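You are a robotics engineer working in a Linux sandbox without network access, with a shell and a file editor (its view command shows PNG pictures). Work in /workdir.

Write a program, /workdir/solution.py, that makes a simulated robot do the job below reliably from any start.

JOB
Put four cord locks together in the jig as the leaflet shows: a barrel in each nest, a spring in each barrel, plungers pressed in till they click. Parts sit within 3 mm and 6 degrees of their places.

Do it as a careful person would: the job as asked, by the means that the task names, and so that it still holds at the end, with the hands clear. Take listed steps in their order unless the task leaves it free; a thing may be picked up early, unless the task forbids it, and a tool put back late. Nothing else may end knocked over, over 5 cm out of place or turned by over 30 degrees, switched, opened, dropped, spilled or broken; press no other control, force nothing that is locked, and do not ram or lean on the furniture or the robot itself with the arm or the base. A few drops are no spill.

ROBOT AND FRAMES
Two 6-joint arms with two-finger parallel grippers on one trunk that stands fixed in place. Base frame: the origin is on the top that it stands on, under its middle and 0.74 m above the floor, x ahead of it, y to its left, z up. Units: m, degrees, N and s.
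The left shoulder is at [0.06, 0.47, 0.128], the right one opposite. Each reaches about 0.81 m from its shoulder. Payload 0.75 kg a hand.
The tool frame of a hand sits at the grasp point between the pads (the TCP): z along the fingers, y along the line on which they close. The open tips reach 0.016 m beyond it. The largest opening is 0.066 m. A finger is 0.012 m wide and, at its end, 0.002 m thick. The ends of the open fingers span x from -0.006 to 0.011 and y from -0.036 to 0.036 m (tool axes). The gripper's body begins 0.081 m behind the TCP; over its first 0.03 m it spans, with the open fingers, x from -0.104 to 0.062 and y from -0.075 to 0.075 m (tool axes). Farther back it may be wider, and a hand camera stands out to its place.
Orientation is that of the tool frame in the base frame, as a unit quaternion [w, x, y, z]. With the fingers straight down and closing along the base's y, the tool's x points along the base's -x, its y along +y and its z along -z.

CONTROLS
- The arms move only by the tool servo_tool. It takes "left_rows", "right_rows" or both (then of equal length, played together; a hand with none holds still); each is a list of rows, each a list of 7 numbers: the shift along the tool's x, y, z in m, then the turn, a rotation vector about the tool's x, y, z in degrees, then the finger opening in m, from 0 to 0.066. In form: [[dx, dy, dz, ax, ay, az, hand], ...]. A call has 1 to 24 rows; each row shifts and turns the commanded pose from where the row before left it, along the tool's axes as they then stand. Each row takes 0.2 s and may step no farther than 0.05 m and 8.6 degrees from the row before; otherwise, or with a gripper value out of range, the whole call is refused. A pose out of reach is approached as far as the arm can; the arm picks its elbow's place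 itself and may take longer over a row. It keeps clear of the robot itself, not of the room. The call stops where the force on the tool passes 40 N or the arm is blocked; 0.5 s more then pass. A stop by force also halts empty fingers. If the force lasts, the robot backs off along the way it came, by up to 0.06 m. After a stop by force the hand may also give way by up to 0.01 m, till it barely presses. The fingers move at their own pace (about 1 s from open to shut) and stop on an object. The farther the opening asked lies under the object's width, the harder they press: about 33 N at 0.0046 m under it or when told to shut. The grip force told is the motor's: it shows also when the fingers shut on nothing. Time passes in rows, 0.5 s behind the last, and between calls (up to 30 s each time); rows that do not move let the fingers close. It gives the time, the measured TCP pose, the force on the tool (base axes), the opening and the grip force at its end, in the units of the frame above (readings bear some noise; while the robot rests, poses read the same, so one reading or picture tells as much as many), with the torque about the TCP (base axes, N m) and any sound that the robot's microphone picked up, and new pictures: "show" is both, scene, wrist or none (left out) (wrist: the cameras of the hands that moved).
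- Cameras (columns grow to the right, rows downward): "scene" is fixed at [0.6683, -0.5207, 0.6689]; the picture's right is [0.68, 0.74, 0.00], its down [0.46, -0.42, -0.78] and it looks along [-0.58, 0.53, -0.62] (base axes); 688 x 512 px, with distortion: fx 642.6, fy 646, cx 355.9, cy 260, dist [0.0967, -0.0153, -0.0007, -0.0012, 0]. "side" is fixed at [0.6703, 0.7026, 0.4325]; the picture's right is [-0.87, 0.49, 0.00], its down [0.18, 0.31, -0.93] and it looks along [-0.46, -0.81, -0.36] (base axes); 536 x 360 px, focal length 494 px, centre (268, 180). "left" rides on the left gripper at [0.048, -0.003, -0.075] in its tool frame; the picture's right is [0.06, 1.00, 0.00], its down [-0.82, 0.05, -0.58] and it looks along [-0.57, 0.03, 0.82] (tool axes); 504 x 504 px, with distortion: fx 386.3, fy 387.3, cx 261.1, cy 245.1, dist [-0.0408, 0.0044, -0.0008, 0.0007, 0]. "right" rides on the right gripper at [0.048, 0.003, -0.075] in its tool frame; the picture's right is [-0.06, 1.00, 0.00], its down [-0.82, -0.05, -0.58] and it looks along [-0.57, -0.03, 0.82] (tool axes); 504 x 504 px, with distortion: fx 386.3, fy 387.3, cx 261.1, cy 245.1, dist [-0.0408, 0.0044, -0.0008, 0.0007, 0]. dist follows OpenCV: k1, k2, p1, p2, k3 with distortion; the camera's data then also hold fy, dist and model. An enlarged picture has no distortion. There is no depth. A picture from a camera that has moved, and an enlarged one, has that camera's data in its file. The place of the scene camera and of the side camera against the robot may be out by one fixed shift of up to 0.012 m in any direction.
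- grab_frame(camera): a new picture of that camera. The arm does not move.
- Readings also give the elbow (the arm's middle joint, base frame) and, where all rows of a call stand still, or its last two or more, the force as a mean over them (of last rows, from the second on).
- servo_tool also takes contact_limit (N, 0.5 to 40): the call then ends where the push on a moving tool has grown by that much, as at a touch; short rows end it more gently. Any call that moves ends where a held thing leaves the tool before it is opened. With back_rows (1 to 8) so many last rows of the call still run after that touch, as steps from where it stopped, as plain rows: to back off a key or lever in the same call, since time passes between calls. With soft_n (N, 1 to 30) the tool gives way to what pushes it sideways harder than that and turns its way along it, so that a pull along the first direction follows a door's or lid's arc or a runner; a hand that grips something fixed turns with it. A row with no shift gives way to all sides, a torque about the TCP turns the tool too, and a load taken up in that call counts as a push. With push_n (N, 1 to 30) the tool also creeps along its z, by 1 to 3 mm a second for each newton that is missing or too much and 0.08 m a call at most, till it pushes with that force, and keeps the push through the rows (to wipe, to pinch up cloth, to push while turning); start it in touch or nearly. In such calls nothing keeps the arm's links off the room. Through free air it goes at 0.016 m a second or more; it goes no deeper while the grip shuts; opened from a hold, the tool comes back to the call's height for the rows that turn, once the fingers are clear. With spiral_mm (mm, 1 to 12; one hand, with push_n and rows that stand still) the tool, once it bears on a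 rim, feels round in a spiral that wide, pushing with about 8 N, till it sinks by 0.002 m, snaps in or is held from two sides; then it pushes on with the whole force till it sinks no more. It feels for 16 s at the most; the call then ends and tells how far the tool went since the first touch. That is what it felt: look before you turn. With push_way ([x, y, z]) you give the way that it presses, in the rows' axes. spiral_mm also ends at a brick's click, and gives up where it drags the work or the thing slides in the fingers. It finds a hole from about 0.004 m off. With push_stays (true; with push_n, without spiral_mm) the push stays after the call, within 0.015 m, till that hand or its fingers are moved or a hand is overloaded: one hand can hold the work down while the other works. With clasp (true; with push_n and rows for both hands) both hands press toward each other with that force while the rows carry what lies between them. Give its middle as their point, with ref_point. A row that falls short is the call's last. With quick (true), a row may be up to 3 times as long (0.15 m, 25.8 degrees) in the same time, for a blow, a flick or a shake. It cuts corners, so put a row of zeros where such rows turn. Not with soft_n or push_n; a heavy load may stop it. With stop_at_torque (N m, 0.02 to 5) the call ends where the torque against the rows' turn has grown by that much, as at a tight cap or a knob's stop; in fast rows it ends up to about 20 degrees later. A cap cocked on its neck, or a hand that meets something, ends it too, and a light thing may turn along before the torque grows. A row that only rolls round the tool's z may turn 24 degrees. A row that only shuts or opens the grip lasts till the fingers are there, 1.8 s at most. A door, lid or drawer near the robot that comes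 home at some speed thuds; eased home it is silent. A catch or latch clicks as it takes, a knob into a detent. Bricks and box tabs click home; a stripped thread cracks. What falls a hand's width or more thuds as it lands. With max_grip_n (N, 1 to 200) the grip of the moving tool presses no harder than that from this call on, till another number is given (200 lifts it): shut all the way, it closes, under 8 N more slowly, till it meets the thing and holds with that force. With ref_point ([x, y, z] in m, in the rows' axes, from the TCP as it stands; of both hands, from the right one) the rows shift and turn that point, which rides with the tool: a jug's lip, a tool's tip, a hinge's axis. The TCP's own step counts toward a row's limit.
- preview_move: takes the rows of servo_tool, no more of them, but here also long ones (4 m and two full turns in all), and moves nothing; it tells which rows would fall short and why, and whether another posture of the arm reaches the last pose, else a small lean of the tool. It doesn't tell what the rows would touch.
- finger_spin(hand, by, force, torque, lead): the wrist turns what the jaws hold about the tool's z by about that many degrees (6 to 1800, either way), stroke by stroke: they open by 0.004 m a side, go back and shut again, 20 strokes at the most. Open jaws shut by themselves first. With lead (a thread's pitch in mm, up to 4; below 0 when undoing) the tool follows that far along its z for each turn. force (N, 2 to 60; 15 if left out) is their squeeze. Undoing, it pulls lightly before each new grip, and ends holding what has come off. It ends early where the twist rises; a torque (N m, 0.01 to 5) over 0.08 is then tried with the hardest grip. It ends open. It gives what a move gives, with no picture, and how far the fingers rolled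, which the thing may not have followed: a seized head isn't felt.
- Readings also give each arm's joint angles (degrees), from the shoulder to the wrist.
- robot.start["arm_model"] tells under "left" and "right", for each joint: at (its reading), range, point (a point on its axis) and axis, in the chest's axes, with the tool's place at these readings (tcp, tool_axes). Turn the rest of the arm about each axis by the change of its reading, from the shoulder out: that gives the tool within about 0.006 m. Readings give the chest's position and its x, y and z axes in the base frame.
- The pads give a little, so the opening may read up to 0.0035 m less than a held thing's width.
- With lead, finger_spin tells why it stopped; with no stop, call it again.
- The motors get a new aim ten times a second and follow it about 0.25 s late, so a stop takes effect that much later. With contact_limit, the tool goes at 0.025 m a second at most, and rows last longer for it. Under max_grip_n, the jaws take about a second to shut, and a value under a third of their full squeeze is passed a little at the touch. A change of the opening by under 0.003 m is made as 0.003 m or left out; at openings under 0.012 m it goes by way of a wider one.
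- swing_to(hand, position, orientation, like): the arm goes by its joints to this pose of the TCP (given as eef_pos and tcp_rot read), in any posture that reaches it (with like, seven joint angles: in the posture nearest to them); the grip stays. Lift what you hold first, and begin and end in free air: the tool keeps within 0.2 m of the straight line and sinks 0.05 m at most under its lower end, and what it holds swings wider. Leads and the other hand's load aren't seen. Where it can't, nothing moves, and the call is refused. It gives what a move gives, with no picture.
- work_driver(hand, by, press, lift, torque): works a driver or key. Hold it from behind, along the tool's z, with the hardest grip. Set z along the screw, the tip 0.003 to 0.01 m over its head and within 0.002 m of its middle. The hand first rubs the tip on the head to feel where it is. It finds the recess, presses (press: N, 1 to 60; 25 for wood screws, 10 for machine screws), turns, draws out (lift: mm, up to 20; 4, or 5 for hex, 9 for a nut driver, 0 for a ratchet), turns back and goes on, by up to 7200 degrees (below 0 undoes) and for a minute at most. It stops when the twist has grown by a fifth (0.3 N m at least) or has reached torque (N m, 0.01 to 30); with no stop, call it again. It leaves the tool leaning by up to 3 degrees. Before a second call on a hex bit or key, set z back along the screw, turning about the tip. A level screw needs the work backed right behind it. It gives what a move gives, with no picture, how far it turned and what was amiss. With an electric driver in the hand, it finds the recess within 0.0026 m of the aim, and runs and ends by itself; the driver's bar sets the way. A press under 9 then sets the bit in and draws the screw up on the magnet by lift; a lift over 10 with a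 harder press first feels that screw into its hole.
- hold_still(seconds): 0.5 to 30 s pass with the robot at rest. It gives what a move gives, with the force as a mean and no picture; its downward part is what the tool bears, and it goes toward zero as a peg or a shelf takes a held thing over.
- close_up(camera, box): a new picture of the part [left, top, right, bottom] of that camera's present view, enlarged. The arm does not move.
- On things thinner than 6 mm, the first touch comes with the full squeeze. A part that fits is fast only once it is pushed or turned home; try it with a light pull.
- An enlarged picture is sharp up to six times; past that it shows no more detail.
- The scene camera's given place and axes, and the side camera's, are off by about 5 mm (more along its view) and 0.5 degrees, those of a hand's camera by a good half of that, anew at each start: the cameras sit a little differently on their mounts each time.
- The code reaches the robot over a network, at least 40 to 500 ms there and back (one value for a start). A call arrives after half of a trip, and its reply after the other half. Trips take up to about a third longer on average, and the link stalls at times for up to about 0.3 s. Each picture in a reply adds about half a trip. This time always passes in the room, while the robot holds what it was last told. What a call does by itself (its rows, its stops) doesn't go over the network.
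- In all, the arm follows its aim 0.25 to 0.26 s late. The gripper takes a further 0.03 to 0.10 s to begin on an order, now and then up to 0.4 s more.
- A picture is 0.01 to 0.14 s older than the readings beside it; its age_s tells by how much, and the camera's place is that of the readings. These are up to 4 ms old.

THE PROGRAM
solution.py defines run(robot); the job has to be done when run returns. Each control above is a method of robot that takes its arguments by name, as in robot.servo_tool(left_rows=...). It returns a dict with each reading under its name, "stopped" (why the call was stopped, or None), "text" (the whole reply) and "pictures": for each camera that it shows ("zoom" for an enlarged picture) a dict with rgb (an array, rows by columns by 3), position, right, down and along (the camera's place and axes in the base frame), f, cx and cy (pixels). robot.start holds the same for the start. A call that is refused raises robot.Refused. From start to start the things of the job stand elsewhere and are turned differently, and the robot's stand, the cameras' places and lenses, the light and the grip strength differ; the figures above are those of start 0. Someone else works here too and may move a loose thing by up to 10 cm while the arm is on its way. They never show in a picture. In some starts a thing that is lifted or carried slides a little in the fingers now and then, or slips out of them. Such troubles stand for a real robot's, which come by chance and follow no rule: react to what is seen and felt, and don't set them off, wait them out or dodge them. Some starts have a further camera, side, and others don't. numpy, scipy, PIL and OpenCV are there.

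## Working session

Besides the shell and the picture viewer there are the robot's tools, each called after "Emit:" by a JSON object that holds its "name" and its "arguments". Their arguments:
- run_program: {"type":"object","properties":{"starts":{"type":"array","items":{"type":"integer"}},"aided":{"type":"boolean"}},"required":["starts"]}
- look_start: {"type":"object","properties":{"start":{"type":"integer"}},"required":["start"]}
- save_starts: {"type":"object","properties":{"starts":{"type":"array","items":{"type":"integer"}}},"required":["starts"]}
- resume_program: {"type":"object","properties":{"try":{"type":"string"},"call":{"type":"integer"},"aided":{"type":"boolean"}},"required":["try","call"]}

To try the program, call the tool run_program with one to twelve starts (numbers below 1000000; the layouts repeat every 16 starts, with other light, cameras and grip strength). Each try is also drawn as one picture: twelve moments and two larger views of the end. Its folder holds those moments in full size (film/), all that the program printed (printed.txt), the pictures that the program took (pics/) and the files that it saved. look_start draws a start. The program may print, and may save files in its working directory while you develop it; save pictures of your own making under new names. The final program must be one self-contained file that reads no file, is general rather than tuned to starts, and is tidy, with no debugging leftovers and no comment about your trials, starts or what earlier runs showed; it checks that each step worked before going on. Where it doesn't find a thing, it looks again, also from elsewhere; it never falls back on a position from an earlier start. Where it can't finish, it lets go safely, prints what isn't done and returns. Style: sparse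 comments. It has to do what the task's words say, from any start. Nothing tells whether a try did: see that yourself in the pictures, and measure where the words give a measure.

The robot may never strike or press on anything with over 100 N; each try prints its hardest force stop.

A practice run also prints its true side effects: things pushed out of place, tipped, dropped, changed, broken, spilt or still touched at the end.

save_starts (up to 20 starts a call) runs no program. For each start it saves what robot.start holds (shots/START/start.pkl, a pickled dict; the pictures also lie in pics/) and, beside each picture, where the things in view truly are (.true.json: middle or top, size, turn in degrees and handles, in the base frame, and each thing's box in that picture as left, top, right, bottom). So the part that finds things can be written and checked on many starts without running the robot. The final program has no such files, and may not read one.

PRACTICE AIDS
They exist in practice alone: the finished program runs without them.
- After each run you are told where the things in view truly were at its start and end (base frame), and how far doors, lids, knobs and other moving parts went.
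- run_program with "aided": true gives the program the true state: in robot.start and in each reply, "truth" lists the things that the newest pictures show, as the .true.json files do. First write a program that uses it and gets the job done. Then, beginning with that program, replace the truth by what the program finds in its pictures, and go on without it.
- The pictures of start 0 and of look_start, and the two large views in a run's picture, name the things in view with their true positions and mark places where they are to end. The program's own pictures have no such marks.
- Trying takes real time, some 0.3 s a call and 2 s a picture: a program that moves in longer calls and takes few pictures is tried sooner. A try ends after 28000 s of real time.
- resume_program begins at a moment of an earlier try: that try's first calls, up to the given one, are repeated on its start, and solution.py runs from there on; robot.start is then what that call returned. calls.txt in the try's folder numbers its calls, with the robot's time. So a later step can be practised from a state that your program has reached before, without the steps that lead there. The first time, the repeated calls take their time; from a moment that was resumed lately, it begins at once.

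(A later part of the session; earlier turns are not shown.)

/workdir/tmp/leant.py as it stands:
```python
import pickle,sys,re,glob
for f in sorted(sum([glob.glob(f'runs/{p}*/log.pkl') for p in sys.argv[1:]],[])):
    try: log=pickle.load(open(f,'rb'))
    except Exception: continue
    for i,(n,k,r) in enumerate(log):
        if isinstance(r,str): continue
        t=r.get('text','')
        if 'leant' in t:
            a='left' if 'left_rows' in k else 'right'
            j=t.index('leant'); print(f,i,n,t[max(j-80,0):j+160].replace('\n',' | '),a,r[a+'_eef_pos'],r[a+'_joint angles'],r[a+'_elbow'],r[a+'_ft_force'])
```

```bash
cd /workdir && cat src/g_parts.py src/h_job.py
```

```text
# ---------------------------------------------------------------- loose parts

def dip(image, length):
    """How much darker each pixel is than what lies to both sides of it, in two directions at least."""
    half, dips = int(length / 2), []
    for angle in np.arange(6) * np.pi / 6:
        x, y = round(half * np.cos(angle)), round(half * np.sin(angle))
        line = cv2.line(np.zeros((2 * half + 1,) * 2, np.uint8), (half - x, half - y), (half + x, half + y), 1)
        dips.append(cv2.morphologyEx(image, cv2.MORPH_BLACKHAT, line | line[::-1, ::-1]))
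    return np.sort(dips, axis=0)[-2]


def spot_parts(view, table, cell=1.5):
    """Dark or orange patches of the parts' widths in the picture as seen from straight above."""
    steps = np.arange(-330, 330, cell) * MM
    cells = np.stack(np.meshgrid(view.pose[0, 3] + steps, view.pose[1, 3] + steps, 0.012, indexing='ij'), -1)[:, :, 0]
    points = apply(inv(view.pose), cells.reshape(-1, 3))
    pixels = view.project(points)
    seen = view.sees(pixels) & (points[:, 2] > 0) & (norm(points) < min(0.46, 2.2 * view.pose[2, 3]))
    seen = seen.reshape(cells.shape[:2])
    red, green, blue = np.moveaxis(sample(view.tone, pixels.reshape(*seen.shape, 2)), 2, 0)
    light = np.where(seen, green, 0).astype(np.float32)
    narrow, wide = (dip(light, size / cell) * seen for size in (24, 50))
    orange = np.clip(np.minimum(red - green, red - blue - 0.15), 0, 0.4) * seen
    bare = sample(table.astype(np.float32), pixels.reshape(*seen.shape, 2)) * seen
    on_top = cv2.blur(bare, (35, 35)) > 0.25 * cv2.blur(seen.astype(np.float32), (35, 35))
    for kind, image, blur, least in ((PLUNGER, orange, 6, 0.12), (BARREL, wide, 8, 0.22), (SPRING, narrow, 4, 0.13)):
        image = cv2.GaussianBlur(image, (0, 0), blur / cell)
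        peaks = (image == cv2.dilate(image, disc(3.5 * blur / cell))) & (image > least) & seen & on_top
        for spot in cells[peaks][np.argsort(-image[peaks])]:
            yield kind, spot


def silhouette(view, shape, T):
    mask = np.zeros(view.blind.shape, np.uint8)
    if T[2, 3] > 0.03:
        cv2.fillConvexPoly(mask, cv2.convexHull(np.int32(view.project(apply(T, shape.vertices)) + 0.5)), 1)
    return mask


def stands_out(view, table, kind, T):
    """How far the picture shows the part's colour inside its outline and something else, best the top, around it."""
    body, size = silhouette(view, kind.shape, T), view.f[0] * MM / max(T[2, 3], 0.05)
    inside = (cv2.erode(body, disc(2 * size + 2)) > 0) & (view.blind == 0)
    around = (cv2.dilate(body, disc(9 * size + 4)) > cv2.dilate(body, disc(3 * size + 2))) & (view.blind == 0)
    if inside.sum() < 20 or around.sum() < 20:
        return 0
    red, green, blue = np.moveaxis(view.tone, 2, 0)
    if kind is PLUNGER:
        alike = red - green > min(np.median((red - green)[around]) + 0.1, 0.12)
    else:
        alike = (green < (np.percentile(green[around], 60) + np.percentile(green[inside], 35)) / 2) & (red - green < 0.15)
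    return alike[inside].mean() - alike[around].mean() + 0.4 * (table[around].mean() - table[inside].mean())


def wrong_end(view, T):
    """Whether the end that a barrel would turn to the camera belies it: its foot is plain and its mouth is not."""
    eye = inv(T)[:3, 3]
    end = UP * BARREL.height * (eye[2] > 0)
    grid = np.array([(x, y, 0) for x in np.linspace(-10.2, 10.2, 15) for y in np.linspace(-8.7, 8.7, 13)]) * MM + end
    tone = sample(view.tone[..., 1], view.project(apply(T, grid)).reshape(15, 13, 2))
    steps = np.r_[np.abs(np.diff(tone[3:-3])).max(1), np.abs(np.diff(tone.T[3:-3])).max(1)]
    return abs(unit(eye - end)[2]) > 0.6 and (np.median(steps) > 0.27) != (eye[2] > 0)


class Part:
    """A loose part, from how far it was seen and how surely."""

    def __init__(self, kind, T, distance, score=0):
        self.kind, self.T, self.distance, self.score, self.sightings = kind, T, distance, score, 1
        self.middle, self.standing = apply(T, kind.middle), T[2, 2] > 0.9
        if abs(T[2, 2]) < 0.5:
            # The fingers roll a part that lies aslant onto a face.
            self.T = T @ upright(0, 0, 0, (np.arctan2(T[2, 1], T[2, 0]) + np.pi / 4) % (np.pi / 2) - np.pi / 4)

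    def post(self):
        corners = apply(self.T, self.kind.shape.vertices)
        return (*self.middle[:2], norm(corners[:, :2] - self.middle[:2]).max(), corners[:, 2].max())


def fit_part(view, kind, spot, floor, rests):
    """The best fit of a part that rests near a spot in one of the given ways."""
    fits = []
    for rest in rests:
        level = abs(rest[2, 2]) > 0.5
        yaws = [0] if kind.round and level else np.arange(0, 180 if level or kind.round else 360, 20) * DEG
        height = floor + apply(rest, kind.middle)[2]
        eye = view.pose[:3, 3]
        x, y, _ = eye + (spot - eye) * (height - eye[2]) / (spot[2] - eye[2])
        group, spread = [(kind.shape, rest)], spread_of((12, 12, 2.5), (1, 1, 15) if level else (8, 8, 15))
        best = search(view, group, [inv(view.pose) @ upright(x, y, floor, yaw) for yaw in yaws], spread,
                      radius=min(int(view.f[0] * 0.45 * kind.height / norm(spot - eye)), 40))
        if best is None:
            continue
        rivals = [best]
        if level and not kind.round:
            seen = view.pose @ best.T
            across = upright(*seen[:2, 3], floor, yaw_of(seen) + np.pi / 2)
            rivals.append(Fit(view, group, inv(view.pose) @ across, spread))
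        for fit in rivals:
            fit.T = fit.T @ rest
        fits += rivals
    return max(fits, default=None, key=lambda fit: fit.evidence() + 0.4 * ((view.pose @ fit.T)[2, 2] > 0.9)
               - 3 * (kind is BARREL and len(rests) > 1 and wrong_end(view, fit.T)))


def find_parts(view, table, jig, taken, known, fallen):
    """The loose parts in a picture, but for what lies within the mask. Those of one kind may have fallen over."""
    taken, parts = taken.copy(), []
    spots = list(spot_parts(view, table)) + [(part.kind, part.middle) for part in known]
    for kind, spot in sorted(spots, key=lambda entry: (PLUNGER, BARREL, SPRING).index(entry[0])):
        ahead, thorough = apply(inv(view.pose), [spot]), kind is fallen
        pixel = np.round(view.project(ahead)).astype(int)
        floor = PLATE * (np.abs(apply(inv(jig), spot)[:2]) < PLATE_HALF).all()
        if ahead[0, 2] < 0.05 or norm(ahead[0]) > 0.47 or not view.sees(pixel)[0] or taken[pixel[0, 1], pixel[0, 0]] \
                or (floor and not thorough):
            continue
        fit = fit_part(view, kind, spot, floor, kind.rests if thorough else kind.rests[:1])
        if thorough and fit and fit.support > 0.42:
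            fit = fit_part(view, kind, apply(view.pose @ fit.T, kind.middle), floor, kind.rests)
        if not fit or fit.support < 0.42:
            continue
        score = fit.support + stands_out(view, table, kind, fit.T) + 0.3 * np.clip(fit.evidence() - 2.5, 0, 1) - kind.bar
        part = Part(kind, view.pose @ fit.T, norm(fit.T[:3, 3]), score)
        shown = view.sees(view.project(apply(fit.T, kind.shape.vertices)), 8).mean()
        if score > 0 and (shown > 0.7 if part.standing else shown == 1 and part.distance < 0.38):
            parts.append(part)
            taken |= cv2.dilate(silhouette(view, kind.shape, fit.T), disc(5))
    return parts


# ---------------------------------------------------------------- the bench

def spot_jig(view):
    """A first guess at the jig's pose in the camera: four blue patches in a row at the nests' pitch."""
    red, green, blue = np.moveaxis(view.tone, 2, 0)
    mask = ((blue - red > 0.3) & (blue - green > 0.12) & (view.blind == 0)).astype(np.uint8)
    count, _, stats, _ = cv2.connectedComponentsWithStats(cv2.morphologyEx(mask, cv2.MORPH_CLOSE, np.ones((3, 3))))
    boxes = stats[1:][stats[1:, 4] > 80]
    if len(boxes) < 4:
        return
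    spots = view.on_plane(boxes[:, :2] + boxes[:, 2:4] / 2, PLATE + NEST_DEPTH / 2)
    for a, b in itertools.combinations(spots, 2):
        scale = 3 * PITCH / norm(b - a)
        if 0.8 < scale < 1.25 and all(norm(spots - (a + (b - a) * k / 3)).min() < 10 * MM for k in (1, 2)):
            T = inv(view.pose) @ upright(*(a + b)[:2] / 2, PLATE, np.arctan2(*(b - a)[1::-1]))
            yield pose(T[:3, 3] * scale, T[:3, :3])


def shows(view, nest, kind):
    """Whether a picture shows a part seated in the nest, whose pose is given in the camera's frame."""
    if kind is SPRING:
        # Deep in the barrel its top turn shows as a bright ring.
        ring, top = about('z', np.arange(40) * 9 * DEG)[:, :, 0] * MM, UP * (kind.seat + kind.height - 1.3 * MM)
        coil = top + 5.6 * ring
        ring = ring[~BARREL.shape.hides(coil, inv(nest)[:3, 3]) & view.sees(view.project(apply(nest, coil)))]
        if len(ring) < 16:
            return False
        centres = top + np.array([(x, y, 0) for x in range(-6, 7) for y in range(-6, 7)]) * MM / 3
        inner, wire, outer = (sample(view.tone, view.project(apply(nest, (centres[:, None] + radius * ring).reshape(-1, 3)))
                                     .reshape(len(centres), -1, 2)).mean(2) for radius in (4.7, 5.6, 6.5))
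        note('   ring', len(ring), float(np.median(wire - (inner + outer) / 2, axis=1).max()))
        return np.median(wire - (inner + outer) / 2, axis=1).max() > 0.115
    around = [(NEST, nest)] + [(BARREL.shape, nest)] * (kind is PLUNGER)
    fit = Fit(view, [(kind.shape, np.eye(4))], nest @ pose(UP * kind.seat), spread_of(1, 1), around)
    note('   seated', kind.name, fit.support, fit.count)
    if kind is BARREL or fit.count < 60:
        return fit.count >= 60 and fit.support > 0.52
    red, _, blue = view.tone[(cv2.erode(silhouette(view, kind.shape, fit.T), disc(5)) > 0) & (view.blind == 0)].T
    return fit.support > 0.45 and np.mean(red - blue > 0.25) > 0.33


class Bench:
    """What is known of the jig and the parts, and how to find out more."""

    def __init__(self, robot):
        self.robot, self.calibration, self.room = robot, Calibration(), Room()
        self.arms = [Arm(robot, name, self.calibration) for name in ('left', 'right')]
        self.jig_known = False
        self.parts = []
        self.filled = [[] for _ in NESTS]
        self.view, self.first_views, self.random = None, [], np.random.default_rng(0)

    # ------------------------------------------------------------ getting about

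    def posts(self, skip=None):
        posts = []
        for number, nest in enumerate(NESTS if self.jig_known else []):
            x, y = (self.calibration.jig() @ nest)[:2, 3]
            posts += [(x, y, 0.04, PLATE), (x, y, 0.021, PLATE + NEST_DEPTH)]
            if number != skip:
                posts += [(x, y, 0.015, PLATE + kind.seat + kind.height) for kind in self.filled[number]]
        return posts + [part.post() for part in self.parts if part is not skip]

    def points(self, arm):
        points = hand_points(max(arm.opening, arm.grip))
        if arm.load:
            points = np.r_[points, np.c_[apply(arm.hold, arm.load.corners[:, :3]), arm.load.corners[:, 3]]]
        return points

    def go(self, arm, q):
        for _ in range(4):
            try:
                return arm.travel(self.room.route(arm, q, self.points(arm), self.posts()))
            except Barred:
                if np.abs(arm.barred[-1] - q).max() < 3 * DEG:
                    break
        raise Trouble('the %s arm cannot get there' % arm.name)

    def park(self, arm):
        self.go(arm, arm.joints(pose((0.36, 0.44 * arm.side, 0.32), DOWN)))
        arm.parked = True

    def use(self, arm):
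        """Only one arm is over the table at a time."""
        for other in self.arms:
            if other is not arm and not other.parked:
                self.park(other)
        arm.parked = False
        return arm

    def wake(self, arm):
        """Up from the first pose, and to the side."""
        toward = (arm.tool()[:3, 3] - arm.chain.shoulder)[:2]
        x, y = arm.chain.shoulder[:2] + unit(toward) * np.clip(norm(toward), 0.33, 0.4)
        arm.swing(arm.joints(pose((x, np.clip(y, -0.44, 0.44), 0.32), arm.tool()[:3, :3])))
        self.park(arm)

    def look_at(self, arm, aim, distance, yaws, row=-0.3):
        """Looks from the best clear pose that shows a point above the fingers, from about this distance."""
        yaw, tilt, far = np.array(list(itertools.product(yaws, np.array([0, -15, 15, 30, 45]) * DEG, (1, 1.2, 1.5, 2)))).T
        spots = apply(arm.mount, unit(np.array([0, row, 1])) * distance * far[:, None])
        turns = about('z', yaw) @ DOWN @ about('y', -tilt)
        qs = arm.joints(np.array([pose(aim - R @ spot, R) for R, spot in zip(turns, spots)]))
        room = self.room.clearance(arm, qs, self.points(arm), self.posts())
        cost = np.abs(tilt) / (15 * DEG) + 8 * far + np.abs((qs - arm.q) / arm.PACE).max(1) / 15 \
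            + np.maximum(20 * MM - room, 0) / (5 * MM) + 100 * (room < 3 * MM)
        if room[cost.argmin()] < 3 * MM:
            return self.explore(arm, aim[:2], 0.1)
        self.go(arm, qs[cost.argmin()])
        return self.look(arm)

    def look(self, arm):
        self.view = arm.look()
        return self.view

    def in_hand(self, arm):
        return [(arm.load.shape, inv(arm.mount) @ arm.hold)] if arm.load else []

    def explore(self, arm, centre, width, heights=(0.2, 0.32)):
        """Looks from the clear spot that shows most of what has been seen least around the centre."""
        dx, dy, spin = self.random.uniform(-0.5, 0.5, 3) * (0.08, 0.08, 45)
        poses = np.array([pose((x + dx, arm.side * y + dy, z), about('z', (yaw + spin) * DEG) @ DOWN @ about('y', tilt * DEG))
                          for x in np.arange(-0.04, 0.4, 0.08) for y in np.arange(0.02, 0.4, 0.08) for z in heights
                          for yaw in range(0, 360, 45) for tilt in (-20, 0, 20)])
        qs = arm.joints(poses)
        points = np.r_[self.points(arm), self.room.OPEN_HAND]
        clear = np.concatenate([self.room.clearance(arm, some, points, self.posts()) for some in np.split(qs, 10)]) > 15 * MM
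        if not clear.any():
            raise Trouble('no clear place to look from')
        cells = self.room.cells[::4, ::4].reshape(-1, 3)
        worth = np.exp(-(norm(cells[:, :2] - centre) / width) ** 4) * 0.3 ** self.room.looks[::4, ::4].ravel() \
            * np.where(self.room.depth(cells) < 0.03, 1, 0.3)
        cells, worth = cells[worth > 0.01 * worth.max()], worth[worth > 0.01 * worth.max()]
        view = copy.copy(self.view or self.look(arm))
        view.mask_fingers(inv(arm.mount), arm.opening if arm.load else WIDE)
        gains = [self.room.shown(view, T @ arm.mount, cells) @ worth / (60 + np.abs((q - arm.q) / arm.PACE).max())
                 for T, q in zip(poses[clear], qs[clear])]
        self.go(arm, qs[clear][np.argmax(gains)])
        if not arm.load and arm.grip < WIDE:
            arm.set_fingers(WIDE)
        return self.look(arm)

    # ------------------------------------------------------------ the jig

    def jig_group(self):
        return [(NEST, nest) for nest in NESTS] + [(kind.shape, shifted(nest, UP * kind.seat))
                                                   for nest, kinds in zip(NESTS, self.filled)
                                                   for kind in kinds if kind is not SPRING]

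    def see_jig(self, arm, view):
        """Fits the jig in a picture and refines the calibration by it."""
        calibration, group, spread, others = self.calibration, self.jig_group(), spread_of(10, 3), self.in_hand(arm)

        def expected(state):
            return inv(arm.tool(state) @ arm.mount) @ calibration.jig(state)

        def in_sight(T):
            return view.sees(view.project(apply(T, [nest[:3, 3] for nest in NESTS]))).sum()

        fit = search(view, group, [expected(calibration.state)], spread, others, 30) if arm.sightings > 2 else None
        if not fit or fit.support < 0.72:
            seeds = [expected(state) for state in calibration.guesses(30)] if self.jig_known else []
            # Until the arm is known, a part of the row could be taken for another.
            if not arm.sightings:
                seeds = [T for T in seeds + list(spot_jig(view)) if in_sight(T) == 4]
            fit = search(view, group, seeds, spread, others, radius=40, keep=6)
        if not fit or fit.support < (0.55 if arm.sightings > 2 else 0.68) or fit.count < 90 or lean_of(view.pose @ fit.T) > 15 * DEG \
                or (not arm.sightings and in_sight(fit.T) < 4):
            return None
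        seen = view.pose @ fit.T
        if not self.jig_known:
            calibration.state[-3:], self.jig_known = (*seen[:2, 3], yaw_of(seen)), True
        elif seen[:3, 0] @ calibration.jig()[:3, 0] < 0:
            fit = Fit(view, group, fit.T @ upright(0, 0, 0, np.pi), spread, reaches=(2,))
        noise = 2 * fit.cov + np.diag(spread_of(0.5, 0.2) ** 2)
        if not calibration.update(lambda state: twist(inv(expected(state)) @ fit.T), noise):
            return None
        arm.sightings += 1
        view.pose = arm.tool() @ arm.mount
        return fit

    def draw_map(self):
        """Maps the top afresh from the first pictures, as each new one tells better where they were taken."""
        self.room.erase()
        for nest, along in itertools.product(NESTS, (-0.02, 0.02)):
            self.room.clear(self.calibration.jig() @ nest @ upright(along, 0), 0.045)
        for arm, read, view in self.first_views:
            view.pose = arm.tool(read=read) @ arm.mount
            self.room.add(view)

    def calibrate(self, arm):
        """Finds the jig from high up, then looks at it from closer by and from several sides."""
        def learn(view):
            self.room.looks += self.room.shown(view, view.pose, self.room.cells)
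            if self.see_jig(arm, view) or arm.sightings > 3:
                self.first_views.append((arm, arm.read, view.slim()))
                self.draw_map()

        self.use(arm)
        for attempt in range(8):
            jig = self.calibration.jig()
            if not self.jig_known:
                learn(self.explore(arm, (0.15, 0), 0.1 + 0.04 * attempt, heights=(0.32,)))
            elif not arm.sightings:
                learn(self.look_at(arm, jig[:3, 3], 0.34, yaw_of(jig) + (25 * attempt + np.array([90, 270])) * DEG))
        if not arm.sightings:
            raise Trouble('the jig was not found')
        for distance, along, turned in ((0.26, 0, 0), (0.19, 0.03, 35), (0.17, -0.03, -30)):
            jig = self.calibration.jig()
            across = yaw_of(jig) + (turned + np.array([90, 270])) * DEG
            if turned:
                learn(self.explore(arm, jig[:2, 3], 0.2))
            learn(self.look_at(arm, apply(jig, (along, 0, 0)), distance, across))
        if arm.sightings < 3:
            raise Trouble('the %s camera does not see the jig well' % arm.name)
        self.room.looks[:] = 0

    # ------------------------------------------------------------ the parts

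    def see_parts(self, arm, view, fallen=None):
        """Brings the list of loose parts and the map up to date by a picture."""
        self.room.looks += self.room.shown(view, view.pose, self.room.cells)
        self.room.add(view)
        jig = inv(view.pose) @ self.calibration.jig()
        taken = np.zeros_like(view.blind)
        for shape, T in [(shape, jig @ place) for shape, place in self.jig_group()] + self.in_hand(arm):
            taken |= silhouette(view, shape, T)
        table = view.table[1]
        found = find_parts(view, table, self.calibration.jig(), cv2.dilate(taken, disc(7)), self.parts, fallen)
        for old in list(self.parts):
            T = inv(view.pose) @ old.T
            if 0.05 < T[2, 3] < old.distance + 0.1 and view.sees(view.project(apply(T, old.kind.shape.vertices))).all() \
                    and table[silhouette(view, old.kind.shape, T) > 0].mean() > 0.9 \
                    and stands_out(view, table, old.kind, T) < 0.25:
                self.parts.remove(old)
        for part in found:
            same = [old for old in self.parts
                    if norm(old.middle[:2] - part.middle[:2]) < 0.9 * (old.kind.head[1] + part.kind.head[1]) + 2 * MM]
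            for old in same:
                if old.kind is part.kind:
                    old.sightings = part.sightings = old.sightings + 1
            if all(part.distance < old.distance + 0.04 if part.kind is old.kind else part.score > old.score for old in same):
                self.parts = [old for old in self.parts if old not in same] + [part]
                self.room.clear(pose(part.middle), 0.026)
        return found

    def survey(self, arm, centre, width, fallen=None):
        view = self.explore(self.use(arm), centre, width)
        self.see_jig(arm, view)
        self.see_parts(arm, view, fallen)
```

```bash
cd /workdir && sed -n 1,240p src/i_work.py
```

```text
# ---------------------------------------------------------------- planning

@functools.cache
def grasps(kind, standing):
    """Ways to hold a part: the tool's pose in the part's frame, the held spot, the gap, the gap a quarter turn on,
    and how often the part has to be set down before it stands."""
    options, pad = [], PAD if standing else PAD + 2 * MM * UP
    tilts = np.array([0, 8, 16, 24, 32, 40, 46, 52, 70, 90, 110, 128, 140, 160, 180])
    for heading, tilt in itertools.product(np.arange(0, 360, 15 if kind.round else 90) * DEG, np.unique([tilts, -tilts])):
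        half, height = (kind.head, kind.hold) if abs(tilt) < 100 else (kind.foot, kind.height - kind.hold)
        R = about('z', heading) @ DOWN @ about('y', tilt * DEG)
        widths = 2 * (half[::-1] if abs(np.cos(heading)) > 0.5 else half)
        # On the table the hand can lean by 52 degrees to its camera's side and by 40 to the other.
        stops = 1 + (not -52 <= tilt <= 40) + (not -140 <= tilt <= 128)
        options.append((pose(UP * height - R @ pad, R), UP * height, *widths, stops))
    for heading, end in itertools.product([] if standing or kind.round else np.arange(0, 360, 15) * DEG, (1, -1)):
        R = about('z', heading) @ turn((end * np.pi / 2, 0, 0))
        options.append((pose(kind.middle - R @ pad, R), kind.middle, kind.height, kind.height, 2))
    return [np.array(column) for column in zip(*options)]


def withdrawn(tools, distance):
    return shifted(tools, -tools[..., :3, 2] * distance)


class Plan:
    """How to take a part: the arm, and one of the part's grasps."""

    def __init__(self, cost, arm=None, part=None, grasp=None, spot=None, width=None, other=None):
        self.cost, self.arm, self.part = cost, arm, part
        self.grasp, self.spot, self.width, self.other = grasp, spot, width, other


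class Planner(Bench):
    """Weighs the ways to take a part, to put it in and to set it down for a better grip."""
    HOVER, SLACK, DETOUR = 50 * MM, 12 * MM, 8

    def effort(self, arm, tools, width, skip, load=None):
        """What it costs to work at each tool pose; endless where there is no room. On the table the hand comes
        along its fingers and leaves with the load's corners; at a nest it comes from straight above."""
        cost = np.full(len(tools), np.inf)
        some = (tilt_of(tools) < (35 if load is None else 56) * DEG) & (np.abs(tools[:, 2, 1]) < 0.15)
        if not some.any():
            return cost
        tools, hand, posts, room, elbow = tools[some], hand_points(width + self.SLACK), self.posts(skip), [], []
        for lift in (0, 0.015, 0.03, self.HOVER):
            qs = arm.joints(shifted(tools, UP * lift) if load is None else withdrawn(tools, lift))
            points = hand if load is None or not lift else \
                np.concatenate([np.broadcast_to(hand, (len(qs), *hand.shape)), load[some]], axis=1)
            room.append(self.room.clearance(arm, qs, points, posts))
            elbow.append(qs[:, 2])
        room, stretch = np.min(room, axis=0), np.maximum(60 * DEG - np.min(elbow, axis=0), 0)
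        cost[some] = np.where(room > 0, 6 * np.clip(1 - room / (6 * MM), 0, 1) ** 2, np.inf) \
            + (tilt_of(tools) / (18 * DEG)) ** 2 + (stretch / (10 * DEG)) ** 2
        return cost

    @staticmethod
    def corners(kind, holds):
        points = carried(holds, kind.corners)
        return np.concatenate([points, np.full((*points.shape[:2], 1), MM)], axis=2)

    def to_nest(self, arm, kind, tools, width, number):
        """Turns of the part about the nest's axis, and for each the cost of putting it in with each grasp."""
        nest = self.calibration.jig() @ NESTS[number]
        spins = [upright(0, 0, 0, yaw) for yaw in np.arange(0, 360, 90 if kind.round else 180) * DEG]
        costs = []
        for spin in spins:
            at = shifted(nest @ spin, UP * kind.release) @ tools
            across, hidden = 1 - (at[:, :3, 1] @ nest[:3, 0]) ** 2, np.maximum(at[:, 2, 0], 0)
            costs.append(self.effort(arm, at, width, number) + 1.5 * across + 4 * hidden)
        return spins, np.array(costs)

    def plan(self, part, number, arms, haste=1 / 30):
        best, (*options, stops) = Plan(np.inf), grasps(part.kind, part.standing)
        for arm, width in itertools.product(arms, np.unique(options[2])):
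            cost = np.full(len(options[0]), np.inf)
            some = np.flatnonzero(options[2] == width)
            held = options[0][some]
            cost[some] = self.effort(arm, part.T @ held, width, part, self.corners(part.kind, np.linalg.inv(held)))
            some = np.flatnonzero(cost < best.cost)
            if len(some):
                held = options[0][some]
                detour = self.DETOUR * (2 * stops[some] - 1)
                cost[some] += np.minimum(self.to_nest(arm, part.kind, held, width, number)[1].min(0), detour) \
                    + haste * np.abs((arm.joints(part.T @ held) - arm.q) / arm.PACE).max(1)
                if cost.min() < best.cost:
                    best = Plan(cost.min(), arm, part, *(column[cost.argmin()] for column in options))
        return best

    def resting_place(self, arm, number):
        """The pose on the open table in which the held part is best left to be taken anew."""
        kind, spots = arm.load, self.room.cells[::4, ::4].reshape(-1, 3)
        free = np.min([-self.room.depth(spots)] + [norm(spots[:, :2] - post[:2]) - post[2]
                                                   for post in self.room.TRUNK + self.posts()], axis=0)
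        awkward = ((norm(spots[:, :2] - arm.chain.shoulder[:2]) - 0.37) / 0.06) ** 2 \
            + (np.maximum(0.09 - free, 0) / 0.02) ** 2 + norm(spots - arm.tool()[:3, 3]) / 0.15
        spots = spots[np.argsort(np.where(free > 0.035, awkward, np.inf))[:min(np.sum(free > 0.035), 40):4]]
        options = []
        for rest, spin in itertools.product(kind.rests[:4] if len(spots) else [], (0, 90, 180, 270)):
            if kind.round or spin % 180 == 0:
                squared = upright(0, 0, 0, spin * DEG - kind.round * yaw_of(inv(arm.hold) @ pose(rotation=DOWN)))
                places = np.array([upright(x, y, 0, yaw * DEG) @ rest @ squared
                                   for x, y, _ in spots for yaw in range(0, 360, 30)])
                costs = self.effort(arm, places @ inv(arm.hold), arm.width, None,
                                    self.corners(kind, np.broadcast_to(arm.hold, places.shape)))
                options += [(costs[k], places[k]) for k in np.argsort(costs)[:12:3] if costs[k] < np.inf]
        if not options:
            raise Trouble('no room to set the %s down' % kind.name)
        return min(options, key=lambda option: option[0] + min(self.plan(Part(kind, option[1], 0), number, self.arms).cost, 99))[1]


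# ---------------------------------------------------------------- the job

class Job(Planner):
    SQUEEZE = 1.25 * MM

    def __init__(self, robot):
        super().__init__(robot)
        self.dropped, self.last_seen, self.misses, self.ventures, self.clicked = False, None, 0, 0, set()

    def busy(self):
        return self.use(min(self.arms, key=lambda arm: arm.parked))

    def clicks(self):
        return sum(arm.clicks for arm in self.arms)

    # ------------------------------------------------------------ taking

    def approach(self, plan, number):
        """Hovers over the part until a close look agrees with the plan."""
        arm, kind = plan.arm, plan.part.kind
        self.use(arm)
        for _ in range(4):
            old = plan.part
            if abs(arm.grip - plan.width - self.SLACK) > MM:
                arm.set_fingers(plan.width + self.SLACK)
            self.go(arm, arm.joints(withdrawn(old.T @ plan.grasp, self.HOVER)))
            near = [part for part in self.see_parts(arm, self.look(arm), (self.dropped or not old.standing) and kind)
                    if part.kind is kind and norm(part.middle - old.middle) < 0.025]
            if not near:
                self.parts = [part for part in self.parts if part is not old]
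                self.forget(old.middle)
                raise Trouble('the %s is not where it was seen' % kind.name)
            plan = self.plan(min(near, key=lambda part: norm(part.middle - old.middle)), number, [arm], haste=1 / 4)
            if not plan.arm:
                raise Trouble('no room to take the %s' % kind.name)
            gap = twist(inv(withdrawn(plan.part.T @ plan.grasp, self.HOVER)) @ arm.tool())
            if norm(gap[:3]) < 15 * MM and norm(gap[3:]) < 20 * DEG:
                return plan
        raise Trouble('the hand did not get over the %s' % kind.name)

    def pick(self, plan):
        arm, part, kind = plan.arm, plan.part, plan.part.kind
        tool = part.T @ plan.grasp
        if abs(arm.grip - plan.width - self.SLACK) > MM:
            arm.set_fingers(plan.width + self.SLACK)
        arm.way_out = withdrawn(tool, self.HOVER)
        arm.line(withdrawn(tool, 33 * MM))
        if arm.lower(tool, -tool[:3, 2], step=4 * MM) > 2 * MM:
            raise Trouble('the fingers did not get down round the %s' % kind.name)
        arm.relax()
        hold = inv(arm.tool()) @ part.T
        arm.set_fingers(0)
        note('grip', kind.name, arm.name, arm.opening, plan.width, tilt_of(tool) / DEG, twist(hold @ plan.grasp) / spread_of(1, 1))
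        width = min(plan.width, plan.other, key=lambda width: abs(width - self.SQUEEZE - arm.opening))
        if abs(width - self.SQUEEZE - arm.opening) > 1.6 * MM:
            arm.set_fingers(plan.width + self.SLACK)
            self.dropped = True
            raise Trouble('the grip missed the %s' % kind.name)
        self.parts = [other for other in self.parts if other is not part]
        # The fingers square the part up; their gap tells whether it was seen a quarter turn off.
        planned = inv(plan.grasp) @ upright(0, 0, 0, 0 if width == plan.width else np.pi / 2)
        arm.load, arm.width, self.misses = kind, width, 0
        arm.hold = shifted(planned, (apply(hold, plan.spot) - apply(planned, plan.spot)) * (1, 0, 1))
        arm.back_out()

    @staticmethod
    def check_grip(arm):
        if arm.opening < arm.width - 4 * MM:
            raise Trouble('the %s has left the hand' % arm.load.name)

    def see_load(self, arm, view):
        """Finds how the part sits between the fingers: as last known, unless it has clearly slid."""
        self.check_grip(arm)
        down = -arm.tool()[2, :3]
        pad = inv(arm.mount) @ pose(PAD, about('y', np.arctan2(down[0], down[2])))
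        group = [(arm.load.shape, inv(arm.mount @ pad) @ arm.hold)]
        # A coil's outline tells its distance poorly, so a spring is taken to slide only downward.
        level = 0.15 if arm.load is SPRING else 1.5
        kept = Fit(view, group, pad, spread_of((level, 0.7, 1), (0.7, 0.8, 0.7)))
        slid = [search(view, group, [pad @ pose((0, 0, slide * MM), about('y', tilt * DEG)) for slide in (-2, 2, 6)],
                       spread_of((2 * level, 0.7, 4), (1, 12 if tilt else 1, 1)), radius=30, keep=2, prior=pad)
                for tilt in range(-24, 25, 6)]

        def worth(fit):
            moved = twist(inv(pad) @ fit.T)
            return fit.evidence() + 0.3 * (fit is kept) - 0.2 * norm(moved[:3]) / MM - 0.1 * abs(moved[4]) / DEG

        fit = max([kept, *filter(None, slid)], key=worth)
        note('   load', kept.support, fit.support, twist(inv(pad) @ fit.T) / spread_of(1, 1))
        if fit.support < 0.4:
            raise Trouble('the %s is not seen in the hand' % arm.load.name)
        arm.hold = arm.mount @ fit.T @ group[0][1]

    def let_go(self, arm):
        arm.relax()
        arm.load = None
        arm.set_fingers(arm.width + self.SLACK)

    def set_down(self, arm, number):
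        kind, place = arm.load, self.resting_place(arm, number)
        note('set down', kind.name, place[:3, 3] / MM, lean_of(place) / DEG)
        self.go(arm, arm.joints(withdrawn(place @ inv(arm.hold), self.HOVER)))
        view = self.look(arm)
        try:
            self.see_load(arm, view)
        except Trouble:
            self.dropped = True
        self.see_parts(arm, view)
        if any(norm(part.middle[:2] - place[:2, 3]) < 0.04 for part in self.parts):
            raise Trouble('the place for the %s is taken' % kind.name)
        tool = place @ inv(arm.hold)
        arm.way_out = withdrawn(tool, self.HOVER)
        arm.line(shifted(tool, UP * 14 * MM))
        arm.lower(shifted(tool, UP * -5 * MM), touch=11 * MM, step=2 * MM, give=3 * MM)
        self.parts.append(Part(kind, shifted(arm.tool() @ arm.hold, UP * (tool - arm.tool())[2, 3]), 0.2))
        self.let_go(arm)
        arm.back_out()

    # ------------------------------------------------------------ putting in

    def see_nest(self, arm, view, number):
        fit = self.see_jig(arm, view)
        if not fit:
            raise Trouble('the jig is not seen')
        return view.pose @ fit.T @ NESTS[number]

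    def insert(self, arm, number, spin):
```

```bash
cd /workdir && sed -n 240,461p src/i_work.py; cat inj.py rec.py
```

```text
    def insert(self, arm, number, spin):
        """Lowers the held part into its place and lets it go; a plunger is pressed on until it clicks."""
        kind, nest, clicks = arm.load, self.calibration.jig() @ NESTS[number], arm.clicks

        def at(height):
            return shifted(nest @ spin, UP * height) @ inv(arm.hold)

        self.go(arm, arm.joints(at(kind.rim + 18 * MM)))
        for _ in range(3):
            view = self.look(arm)
            self.see_load(arm, view)
            nest = self.see_nest(arm, view, number)
            gap = twist(inv(at(kind.rim + 16 * MM)) @ arm.tool())
            if norm(gap[3:]) > 12 * DEG:
                raise Trouble('the %s has turned in the hand' % kind.name)
            arm.line(at(kind.rim + 11 * MM))
            if norm(gap[:3]) < 8 * MM and norm(gap[3:]) < 4 * DEG:
                break
        # The fingertips must stay above the rim, or they would jam in it as they open.
        tips = apply(at(0), hand_points(arm.width)[:, :3])[:, 2].min() - nest[2, 3]
        release = max(kind.release, kind.rim + 2.5 * MM - tips)
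        if release > kind.rim - 3.5 * MM:
            self.misses = np.inf
            raise Trouble('the %s sits too deep in the hand' % kind.name)
        arm.way_out = at(kind.rim + 18 * MM)
        height = release + arm.lower(at(release), touch=kind.rim - release + MM)
        note('insert', kind.name, arm.name, number, height / MM, release / MM, (height + tips - kind.rim) / MM, tilt_of(arm.tool()) / DEG, arm.q[2] / DEG)
        if height > max(kind.rim - 3.5 * MM, release + MM):
            raise Trouble('the %s did not go in' % kind.name)
        if kind is PLUNGER and arm.clicks == clicks:
            arm.lower(at(kind.seat - 10 * MM), touch=1, step=3 * MM, give=45 * MM)
            note('pressed', arm.clicks - clicks)
        self.check_grip(arm)
        self.let_go(arm)
        if kind is SPRING:
            arm.set_fingers(0)
            if arm.opening > arm.width / 2:
                arm.load, arm.hold = kind, inv(arm.tool()) @ shifted(nest @ spin, UP * height)
                raise Trouble('the spring has not dropped')
        self.filled[number].append(kind)
        arm.back_out()

    def press(self, arm, number):
        """Presses a plunger with the shut fingertips."""
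        tip = pose((3.6 * MM, 0, 15.5 * MM))
        options = np.array([pose(UP * PLUNGER.height, about('z', heading * DEG) @ DOWN @ about('y', tilt * DEG)) @ inv(tip)
                            for heading in (0, 90) for tilt in (0, 10, -10, 20, -20)])
        spins, costs = self.to_nest(arm, PLUNGER, options, 0, number)
        spin, option = np.unravel_index(costs.argmin(), costs.shape)
        nest, tool = self.calibration.jig() @ NESTS[number], spins[spin] @ options[option]
        arm.set_fingers(0)
        self.go(arm, arm.joints(shifted(nest @ tool, UP * (PLUNGER.seat + 30 * MM))))
        tool = shifted(self.see_nest(arm, self.look(arm), number) @ tool, UP * PLUNGER.seat)
        arm.way_out = shifted(tool, UP * 30 * MM)
        arm.line(shifted(tool, UP * 18 * MM))
        arm.lower(shifted(tool, UP * -10 * MM), touch=18 * MM, step=3 * MM, give=45 * MM)
        arm.relax()
        arm.back_out()

    def seated(self, number, kind):
        """Whether a look from above shows a part in its place."""
        arm = self.busy()
        nest, heading = self.calibration.jig() @ NESTS[number], yaw_of(arm.tool() @ pose(rotation=DOWN))
        for turned, distance in ((0, 0.13), (90, 0.15), (self.random.uniform(20, 160), 0.17), (0, 0.15)):
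            view = self.look(arm) if kind is not SPRING and distance < 0.15 else \
                self.look_at(arm, apply(nest, UP * 0.02), distance, heading + np.array([turned, -turned]) * DEG, -0.5)
            fit = self.see_jig(arm, view)
            if fit and shows(view, fit.T @ NESTS[number], kind):
                return True
        return False

    def confirm(self, number):
        """Strikes off what the nest does not show."""
        kinds = self.filled[number]
        while kinds and not self.seated(number, kinds[-1]):
            note('GONE', kinds[-1].name, number)
            kinds.pop()
            self.clicked.discard(number)
            self.dropped = True
            self.forget((self.calibration.jig() @ NESTS[number])[:3, 3])

    # ------------------------------------------------------------ the whole

    def forget(self, spot):
        """A part is missed here, so the table round it needs another look."""
        self.last_seen = spot[:2]
        self.room.looks[norm(self.room.cells[..., :2] - spot[:2]) < 0.25] = 0

    def hunt(self, kind, attempt):
        """Looks anew at the parts that cannot be got at, and for others, first round the spot where one went missing."""
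        known = [part for part in self.parts if part.kind is kind]
        for part in self.parts:
            part.distance, part.score = part.distance + 0.03, part.score - 0.1
        for part in known:
            arm = self.use(self.arms[int(part.middle[1] < 0)])
            view = self.look_at(arm, part.middle, 0.26, self.random.uniform(0, 2 * np.pi, 3))
            self.see_parts(arm, view, (self.dropped or not part.standing) and kind)
            if part.sightings > 2 and attempt > 1 and self.ventures < 7:
                self.room.widen(part.middle)
                self.ventures += 1
        if len(known) >= sum(kind not in kinds for kinds in self.filled) and attempt % 4 < 3:
            return
        if self.last_seen is not None and attempt % 4 < 3:
            places = [(self.arms[int(self.last_seen[1] < 0)], self.last_seen, 0.1 + 0.03 * attempt)]
        else:
            places = [(arm, (0.13, 0.2 * arm.side), 0.24 + 0.05 * (attempt % 4))
                      for arm in sorted(self.arms, key=lambda arm: arm.parked)]
        for (arm, centre, width), _ in itertools.product(places, range(3)):
            self.room.looks *= 0.92
            self.survey(arm, centre, width, (self.dropped or attempt > 2) and kind)
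            if sum(part.kind is kind for part in self.parts) > len(known):
                return

    def recover(self):
        for arm in self.arms:
            if arm.load and not arm.parked:
                arm.set_fingers(0)
                if arm.opening < arm.width - 4 * MM:
                    note('lost', arm.load.name)
                    arm.load, self.dropped = None, True
                    self.forget(arm.tool()[:3, 3])
            arm.back_out()
            if arm.astray:
                arm.swing(arm.q)

    def step(self, kind, number, attempt):
        """One go at a nest: takes a part unless one is held, and puts it in or sets it down to take it better."""
        if not any(arm.load for arm in self.arms):
            plans = [self.plan(part, number, self.arms) for part in self.parts if part.kind is kind]
            note('fill', kind.name, number, np.array([plan.cost for plan in plans]))
            plan = min(plans + [Plan(np.inf)], key=lambda plan: plan.cost)
            if not plan.arm:
                return self.hunt(kind, attempt)
            self.pick(self.approach(plan, number))
        arm = next(arm for arm in self.arms if arm.load)
        spins, costs = self.to_nest(arm, kind, inv(arm.hold)[None], arm.width, number)
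        self.misses += 1
        if self.misses > 3 or costs.min() > self.DETOUR + 1 + attempt:
            return self.set_down(arm, number)
        self.insert(arm, number, spins[costs.argmin()])

    def fill(self, kind, number):
        kinds, clicks, failed = self.filled[number], self.clicks(), False
        for attempt in range(24):
            try:
                if failed:
                    self.recover()
                # A part that got away may have fallen into its place.
                if kind not in kinds and not self.busy().load and (failed and self.dropped or attempt % 6 == 5):
                    kinds += [kind] * self.seated(number, kind)
                failed = False
                if kind not in kinds:
                    self.step(kind, number, attempt)
                if kind in kinds:
                    for _ in range(2):
                        if kind is PLUNGER and self.clicks() == clicks:
                            self.press(self.busy(), number)
                    if kind is PLUNGER and self.clicks() > clicks:
                        self.clicked.add(number)
                    if all(kind in others for others in self.filled):
                        self.dropped, self.last_seen = False, None
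                    return self.confirm(number)
            except Trouble as trouble:
                note('TROUBLE', trouble)
                failed = True
        raise Trouble('no %s could be put into nest %d' % (kind.name, number + 1))

    def insist(self, action, *arguments):
        for attempt in range(3):
            try:
                self.recover()
                return action(*arguments)
            except Trouble as trouble:
                note('TROUBLE', trouble)
                if attempt == 2:
                    raise

    def missing(self):
        return [(kind, number) for kind in KINDS for number, kinds in enumerate(self.filled) if kind not in kinds]

    def work(self):
        for arm in self.arms:
            self.insist(self.wake, arm)
        for arm in self.arms:
            self.insist(self.calibrate, arm)
        for arm, _ in itertools.product(self.arms[::-1], range(4)):
            self.insist(self.survey, arm, (0.13, 0.2 * arm.side), 0.24)
        for _ in range(20):
            kind = self.missing()[0][0]
            supply = np.mean([part.middle for part in self.parts if part.kind is kind] or [UP], axis=0)
            self.fill(kind, max((number for other, number in self.missing() if other is kind),
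                                key=lambda number: norm((self.calibration.jig() @ NESTS[number])[:3, 3] - supply)))
            for number in [] if self.missing() else range(len(NESTS)):
                self.insist(self.confirm, number)
            if not self.missing():
                return
        raise Trouble('the parts do not stay in')

    def withdraw(self, arm):
        """Puts down what is still held and takes the hand clear."""
        if arm.load:
            self.set_down(arm, 0)
        if not arm.parked:
            self.park(arm)


def note(*words):
    with open('notes.txt', 'a') as file, np.printoptions(precision=2, suppress=True):
        print(*[round(float(w), 4) if isinstance(w, float) else w for w in words], file=file)


def run(robot):
    job = Job(robot)
    for action, *arguments in [(job.work,)] + [(job.insist, job.withdraw, arm) for arm in job.arms]:
        try:
            action(*arguments)
        except (Trouble, robot.Refused) as trouble:
            print('Stopped:', trouble)
    missing = ['the %s in nest %d' % (kind.name, number + 1) for kind, number in job.missing()]
    missing += ['the click in nest %d' % (number + 1) for number, kinds in enumerate(job.filled)
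                if PLUNGER in kinds and number not in job.clicked]
    print('Not done: ' + ', '.join(missing) if missing else 'All four cord locks are put together.')


# ---------------------------------------------------------------- dev only: lets one part of each kind go in mid-air, to try the recovery
_pick = Job.pick
def _pick2(self, plan):
    _pick(self, plan)
    if not hasattr(self, 'inj'):
        s = self.robot.start
        self.inj_r = np.random.default_rng(int(1e4 * (abs(s['right_eef_pos'][1]) + abs(s['left_eef_pos'][1]) + s['left_eef_pos'][0])))
        self.inj = {kind: int(self.inj_r.integers(1, 5)) for kind in KINDS}
    arm, kind = plan.arm, plan.part.kind
    self.inj[kind] -= 1
    if self.inj[kind] == 0:
        T = arm.tool()
        toward = unit((self.calibration.jig()[:3, 3] - T[:3, 3]) * (1, 1, 0))
        for _ in range(20):
            G = shifted(T @ pose(rotation=about('y', self.inj_r.uniform(-25, 25) * DEG)), toward * self.inj_r.uniform(0, 0.04) + UP * self.inj_r.uniform(0, 0.03))
            if self.room.clearance(arm, [arm.joints(G)], self.points(arm), self.posts())[0] > 0.01:
                self.go(arm, arm.joints(G))
                break
        arm.set_fingers(arm.width + 8 * MM)
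        arm.set_fingers(0)
        note('INJECTED DROP', kind.name, arm.tool()[:3, 3] / MM)
        arm.astray = True
        raise Trouble('injected')
Job.pick = _pick2


# ---------------------------------------------------------------- dev recorder (not in the final file)
import pickle, traceback
_run = run
class _Rec:
    def __init__(s, robot):
        s._r = robot; s.Refused = robot.Refused; s.start = robot.start; s.log = [('start', {}, s._strip(robot.start))]
    def _strip(s, r):
        r = dict(r); r['pictures'] = {k: {a: (cv2.imencode('.png', np.asarray(b))[1] if a == 'rgb' else b) for a, b in p.items()} for k, p in r.get('pictures', {}).items()}
        return r
    def __getattr__(s, name):
        def call(**k):
            try: r = getattr(s._r, name)(**k)
            except s.Refused as e:
                s.log.append((name, k, str(e))); raise
            s.log.append((name, k, s._strip(r))); return r
        return call
def run(robot):
    r = _Rec(robot)
    try: _run(r)
    except Exception: print(traceback.format_exc()[-1500:])
    finally: pickle.dump(r.log, open('log.pkl', 'wb'))
```

```bash
cd /workdir && cat tmp/ev3.py && python3 tmp/leant.py 019 | tail -5; (time ./py tmp/ev3.py 1 0) 2>&1 | tail -25
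```

```text
from rp import *
import lib as m,os,sys,collections
from multiprocessing import Pool
K={'barrel':m.BARREL,'spring':m.SPRING,'plunger':m.PLUNGER}
def views():
    D=[]
    for d in pickle.load(open('tmp/views.pkl','rb')):
        d=dict(d); d['old']=1; d['known']=[]; D.append(d)
    for f in sorted(glob.glob('tmp/vs/*.pkl')): D+=pickle.load(open(f,'rb'))[:36]
    for f in sorted(glob.glob('tmp/vs2/*.pkl')): D+=pickle.load(open(f,'rb'))[0]
    return D
def mk(d):
    if 'old' in d:
        v=m.View(d['pic']); v.blind=d['blind']; v.pose=d['final']; taken=np.zeros_like(v.blind)
        for n in m.NESTS: taken|=m.silhouette(v,m.NEST,m.inv(v.pose)@d['jig']@n)
    else:
        v=m.View(dict(d['pic'],rgb=cv2.imdecode(d['pic']['rgb'],1))); un=lambda a:np.unpackbits(a).reshape(504,504)
        v.blind=un(d['blind']); v.pose=d['final']; taken=un(d['taken'])
    return v,taken
def one(i):
    d=D[i]; v,taken=mk(d); R=[];miss=[]
    T=[(t['name'].split()[-1],np.array(t['centre']),t['yaw']) for t in d['truth'] if t['name'].split()[-1] in K and t['centre'][2]<0.0185]
    got=set()
    table=v.table[int(os.environ.get('MASK',1))]
    for p in m.find_parts(v,table,d["jig"],taken,[m.Part(K[k],t,ds) for k,t,ds in d['known']] if KNOWN else [],THOR):
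        j=int(np.argmin([m.norm(p.middle[:2]-t[1][:2]) for t in T])) if T else None; e=m.norm(p.middle[:2]-T[j][1][:2]) if T else 1
        lab=T[j][0] if e<0.012 else ('near' if e<0.025 else 'none')
        if lab==p.kind.name: got.add(j)
        R.append(dict(i=i,kind=p.kind.name,lab=lab,score=p.score,st=p.standing,e=e,dist=p.distance,T=m.inv(v.pose)@p.T))
    for j,t in enumerate(T):
        k=K[t[0]]; P=m.inv(v.pose)@m.upright(*t[1][:2],0,t[2]*m.DEG); px=v.project(m.apply(P,k.shape.vertices))
        if j not in got and P[2,3]>0.05 and v.sees(px,8).all() and m.norm(P[:3,3])<0.40:
            f=m.fit_part(v,k,t[1],0,k.rests[:1])
            miss.append(dict(i=i,kind=t[0],T=f.T if f else P,dist=m.norm(P[:3,3]),sup=f.support if f else 0,so=m.stands_out(v,table,k,f.T) if f else 0))
    return R,miss
if __name__=='__main__':
    KNOWN,THOR=int(sys.argv[1]),int(sys.argv[2]); D=views(); t0=time.time()
    out=Pool(2).map(one,range(len(D))); R=sum([o[0] for o in out],[]); M=sum([o[1] for o in out],[])
    pickle.dump((R,M),open('tmp/ev3.pkl','wb'))
    print(time.time()-t0,len(D),'missed',collections.Counter(x['kind'] for x in M)); print(sorted(collections.Counter((x['kind'],x['lab'],bool(x['st'])) for x in R).items()))
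    ims=[]
    for x in [x for x in R if x['kind']!=x['lab'] or not x['st']][:36]+M[:48]:
        v,_=mk(D[x['i']]); ims.append(cv2.resize(draw(m,v,[([(K[x['kind']].shape,np.eye(4))],x['T'])],3,'auto',''),(125,125)))
        cv2.putText(ims[-1],'F %s %.2f %.2f'%(x['kind'][:1],x['score'],x['dist']) if 'score' in x else 'M%s %.2f %.2f %.2f'%(x['kind'][:1],x['sup'],x['so'],x['dist']),(1,11),0,0.37,(0,255,255)); cv2.putText(ims[-1],str(x['i']),(1,121),0,0.37,(0,255,255))
    mont(ims,'tmp/o.png',12,125)
286.86603569984436 795 missed Counter({'spring': 32, 'barrel': 14, 'plunger': 7})
[(('barrel', 'barrel', True), 509), (('barrel', 'near', True), 14), (('barrel', 'none', True), 1), (('plunger', 'near', True), 4), (('plunger', 'plunger', True), 538), (('spring', 'barrel', True), 2), (('spring', 'near', True), 24), (('spring', 'spring', True), 658)]

real	4m50.113s
user	9m9.345s
sys	0m13.882s
```

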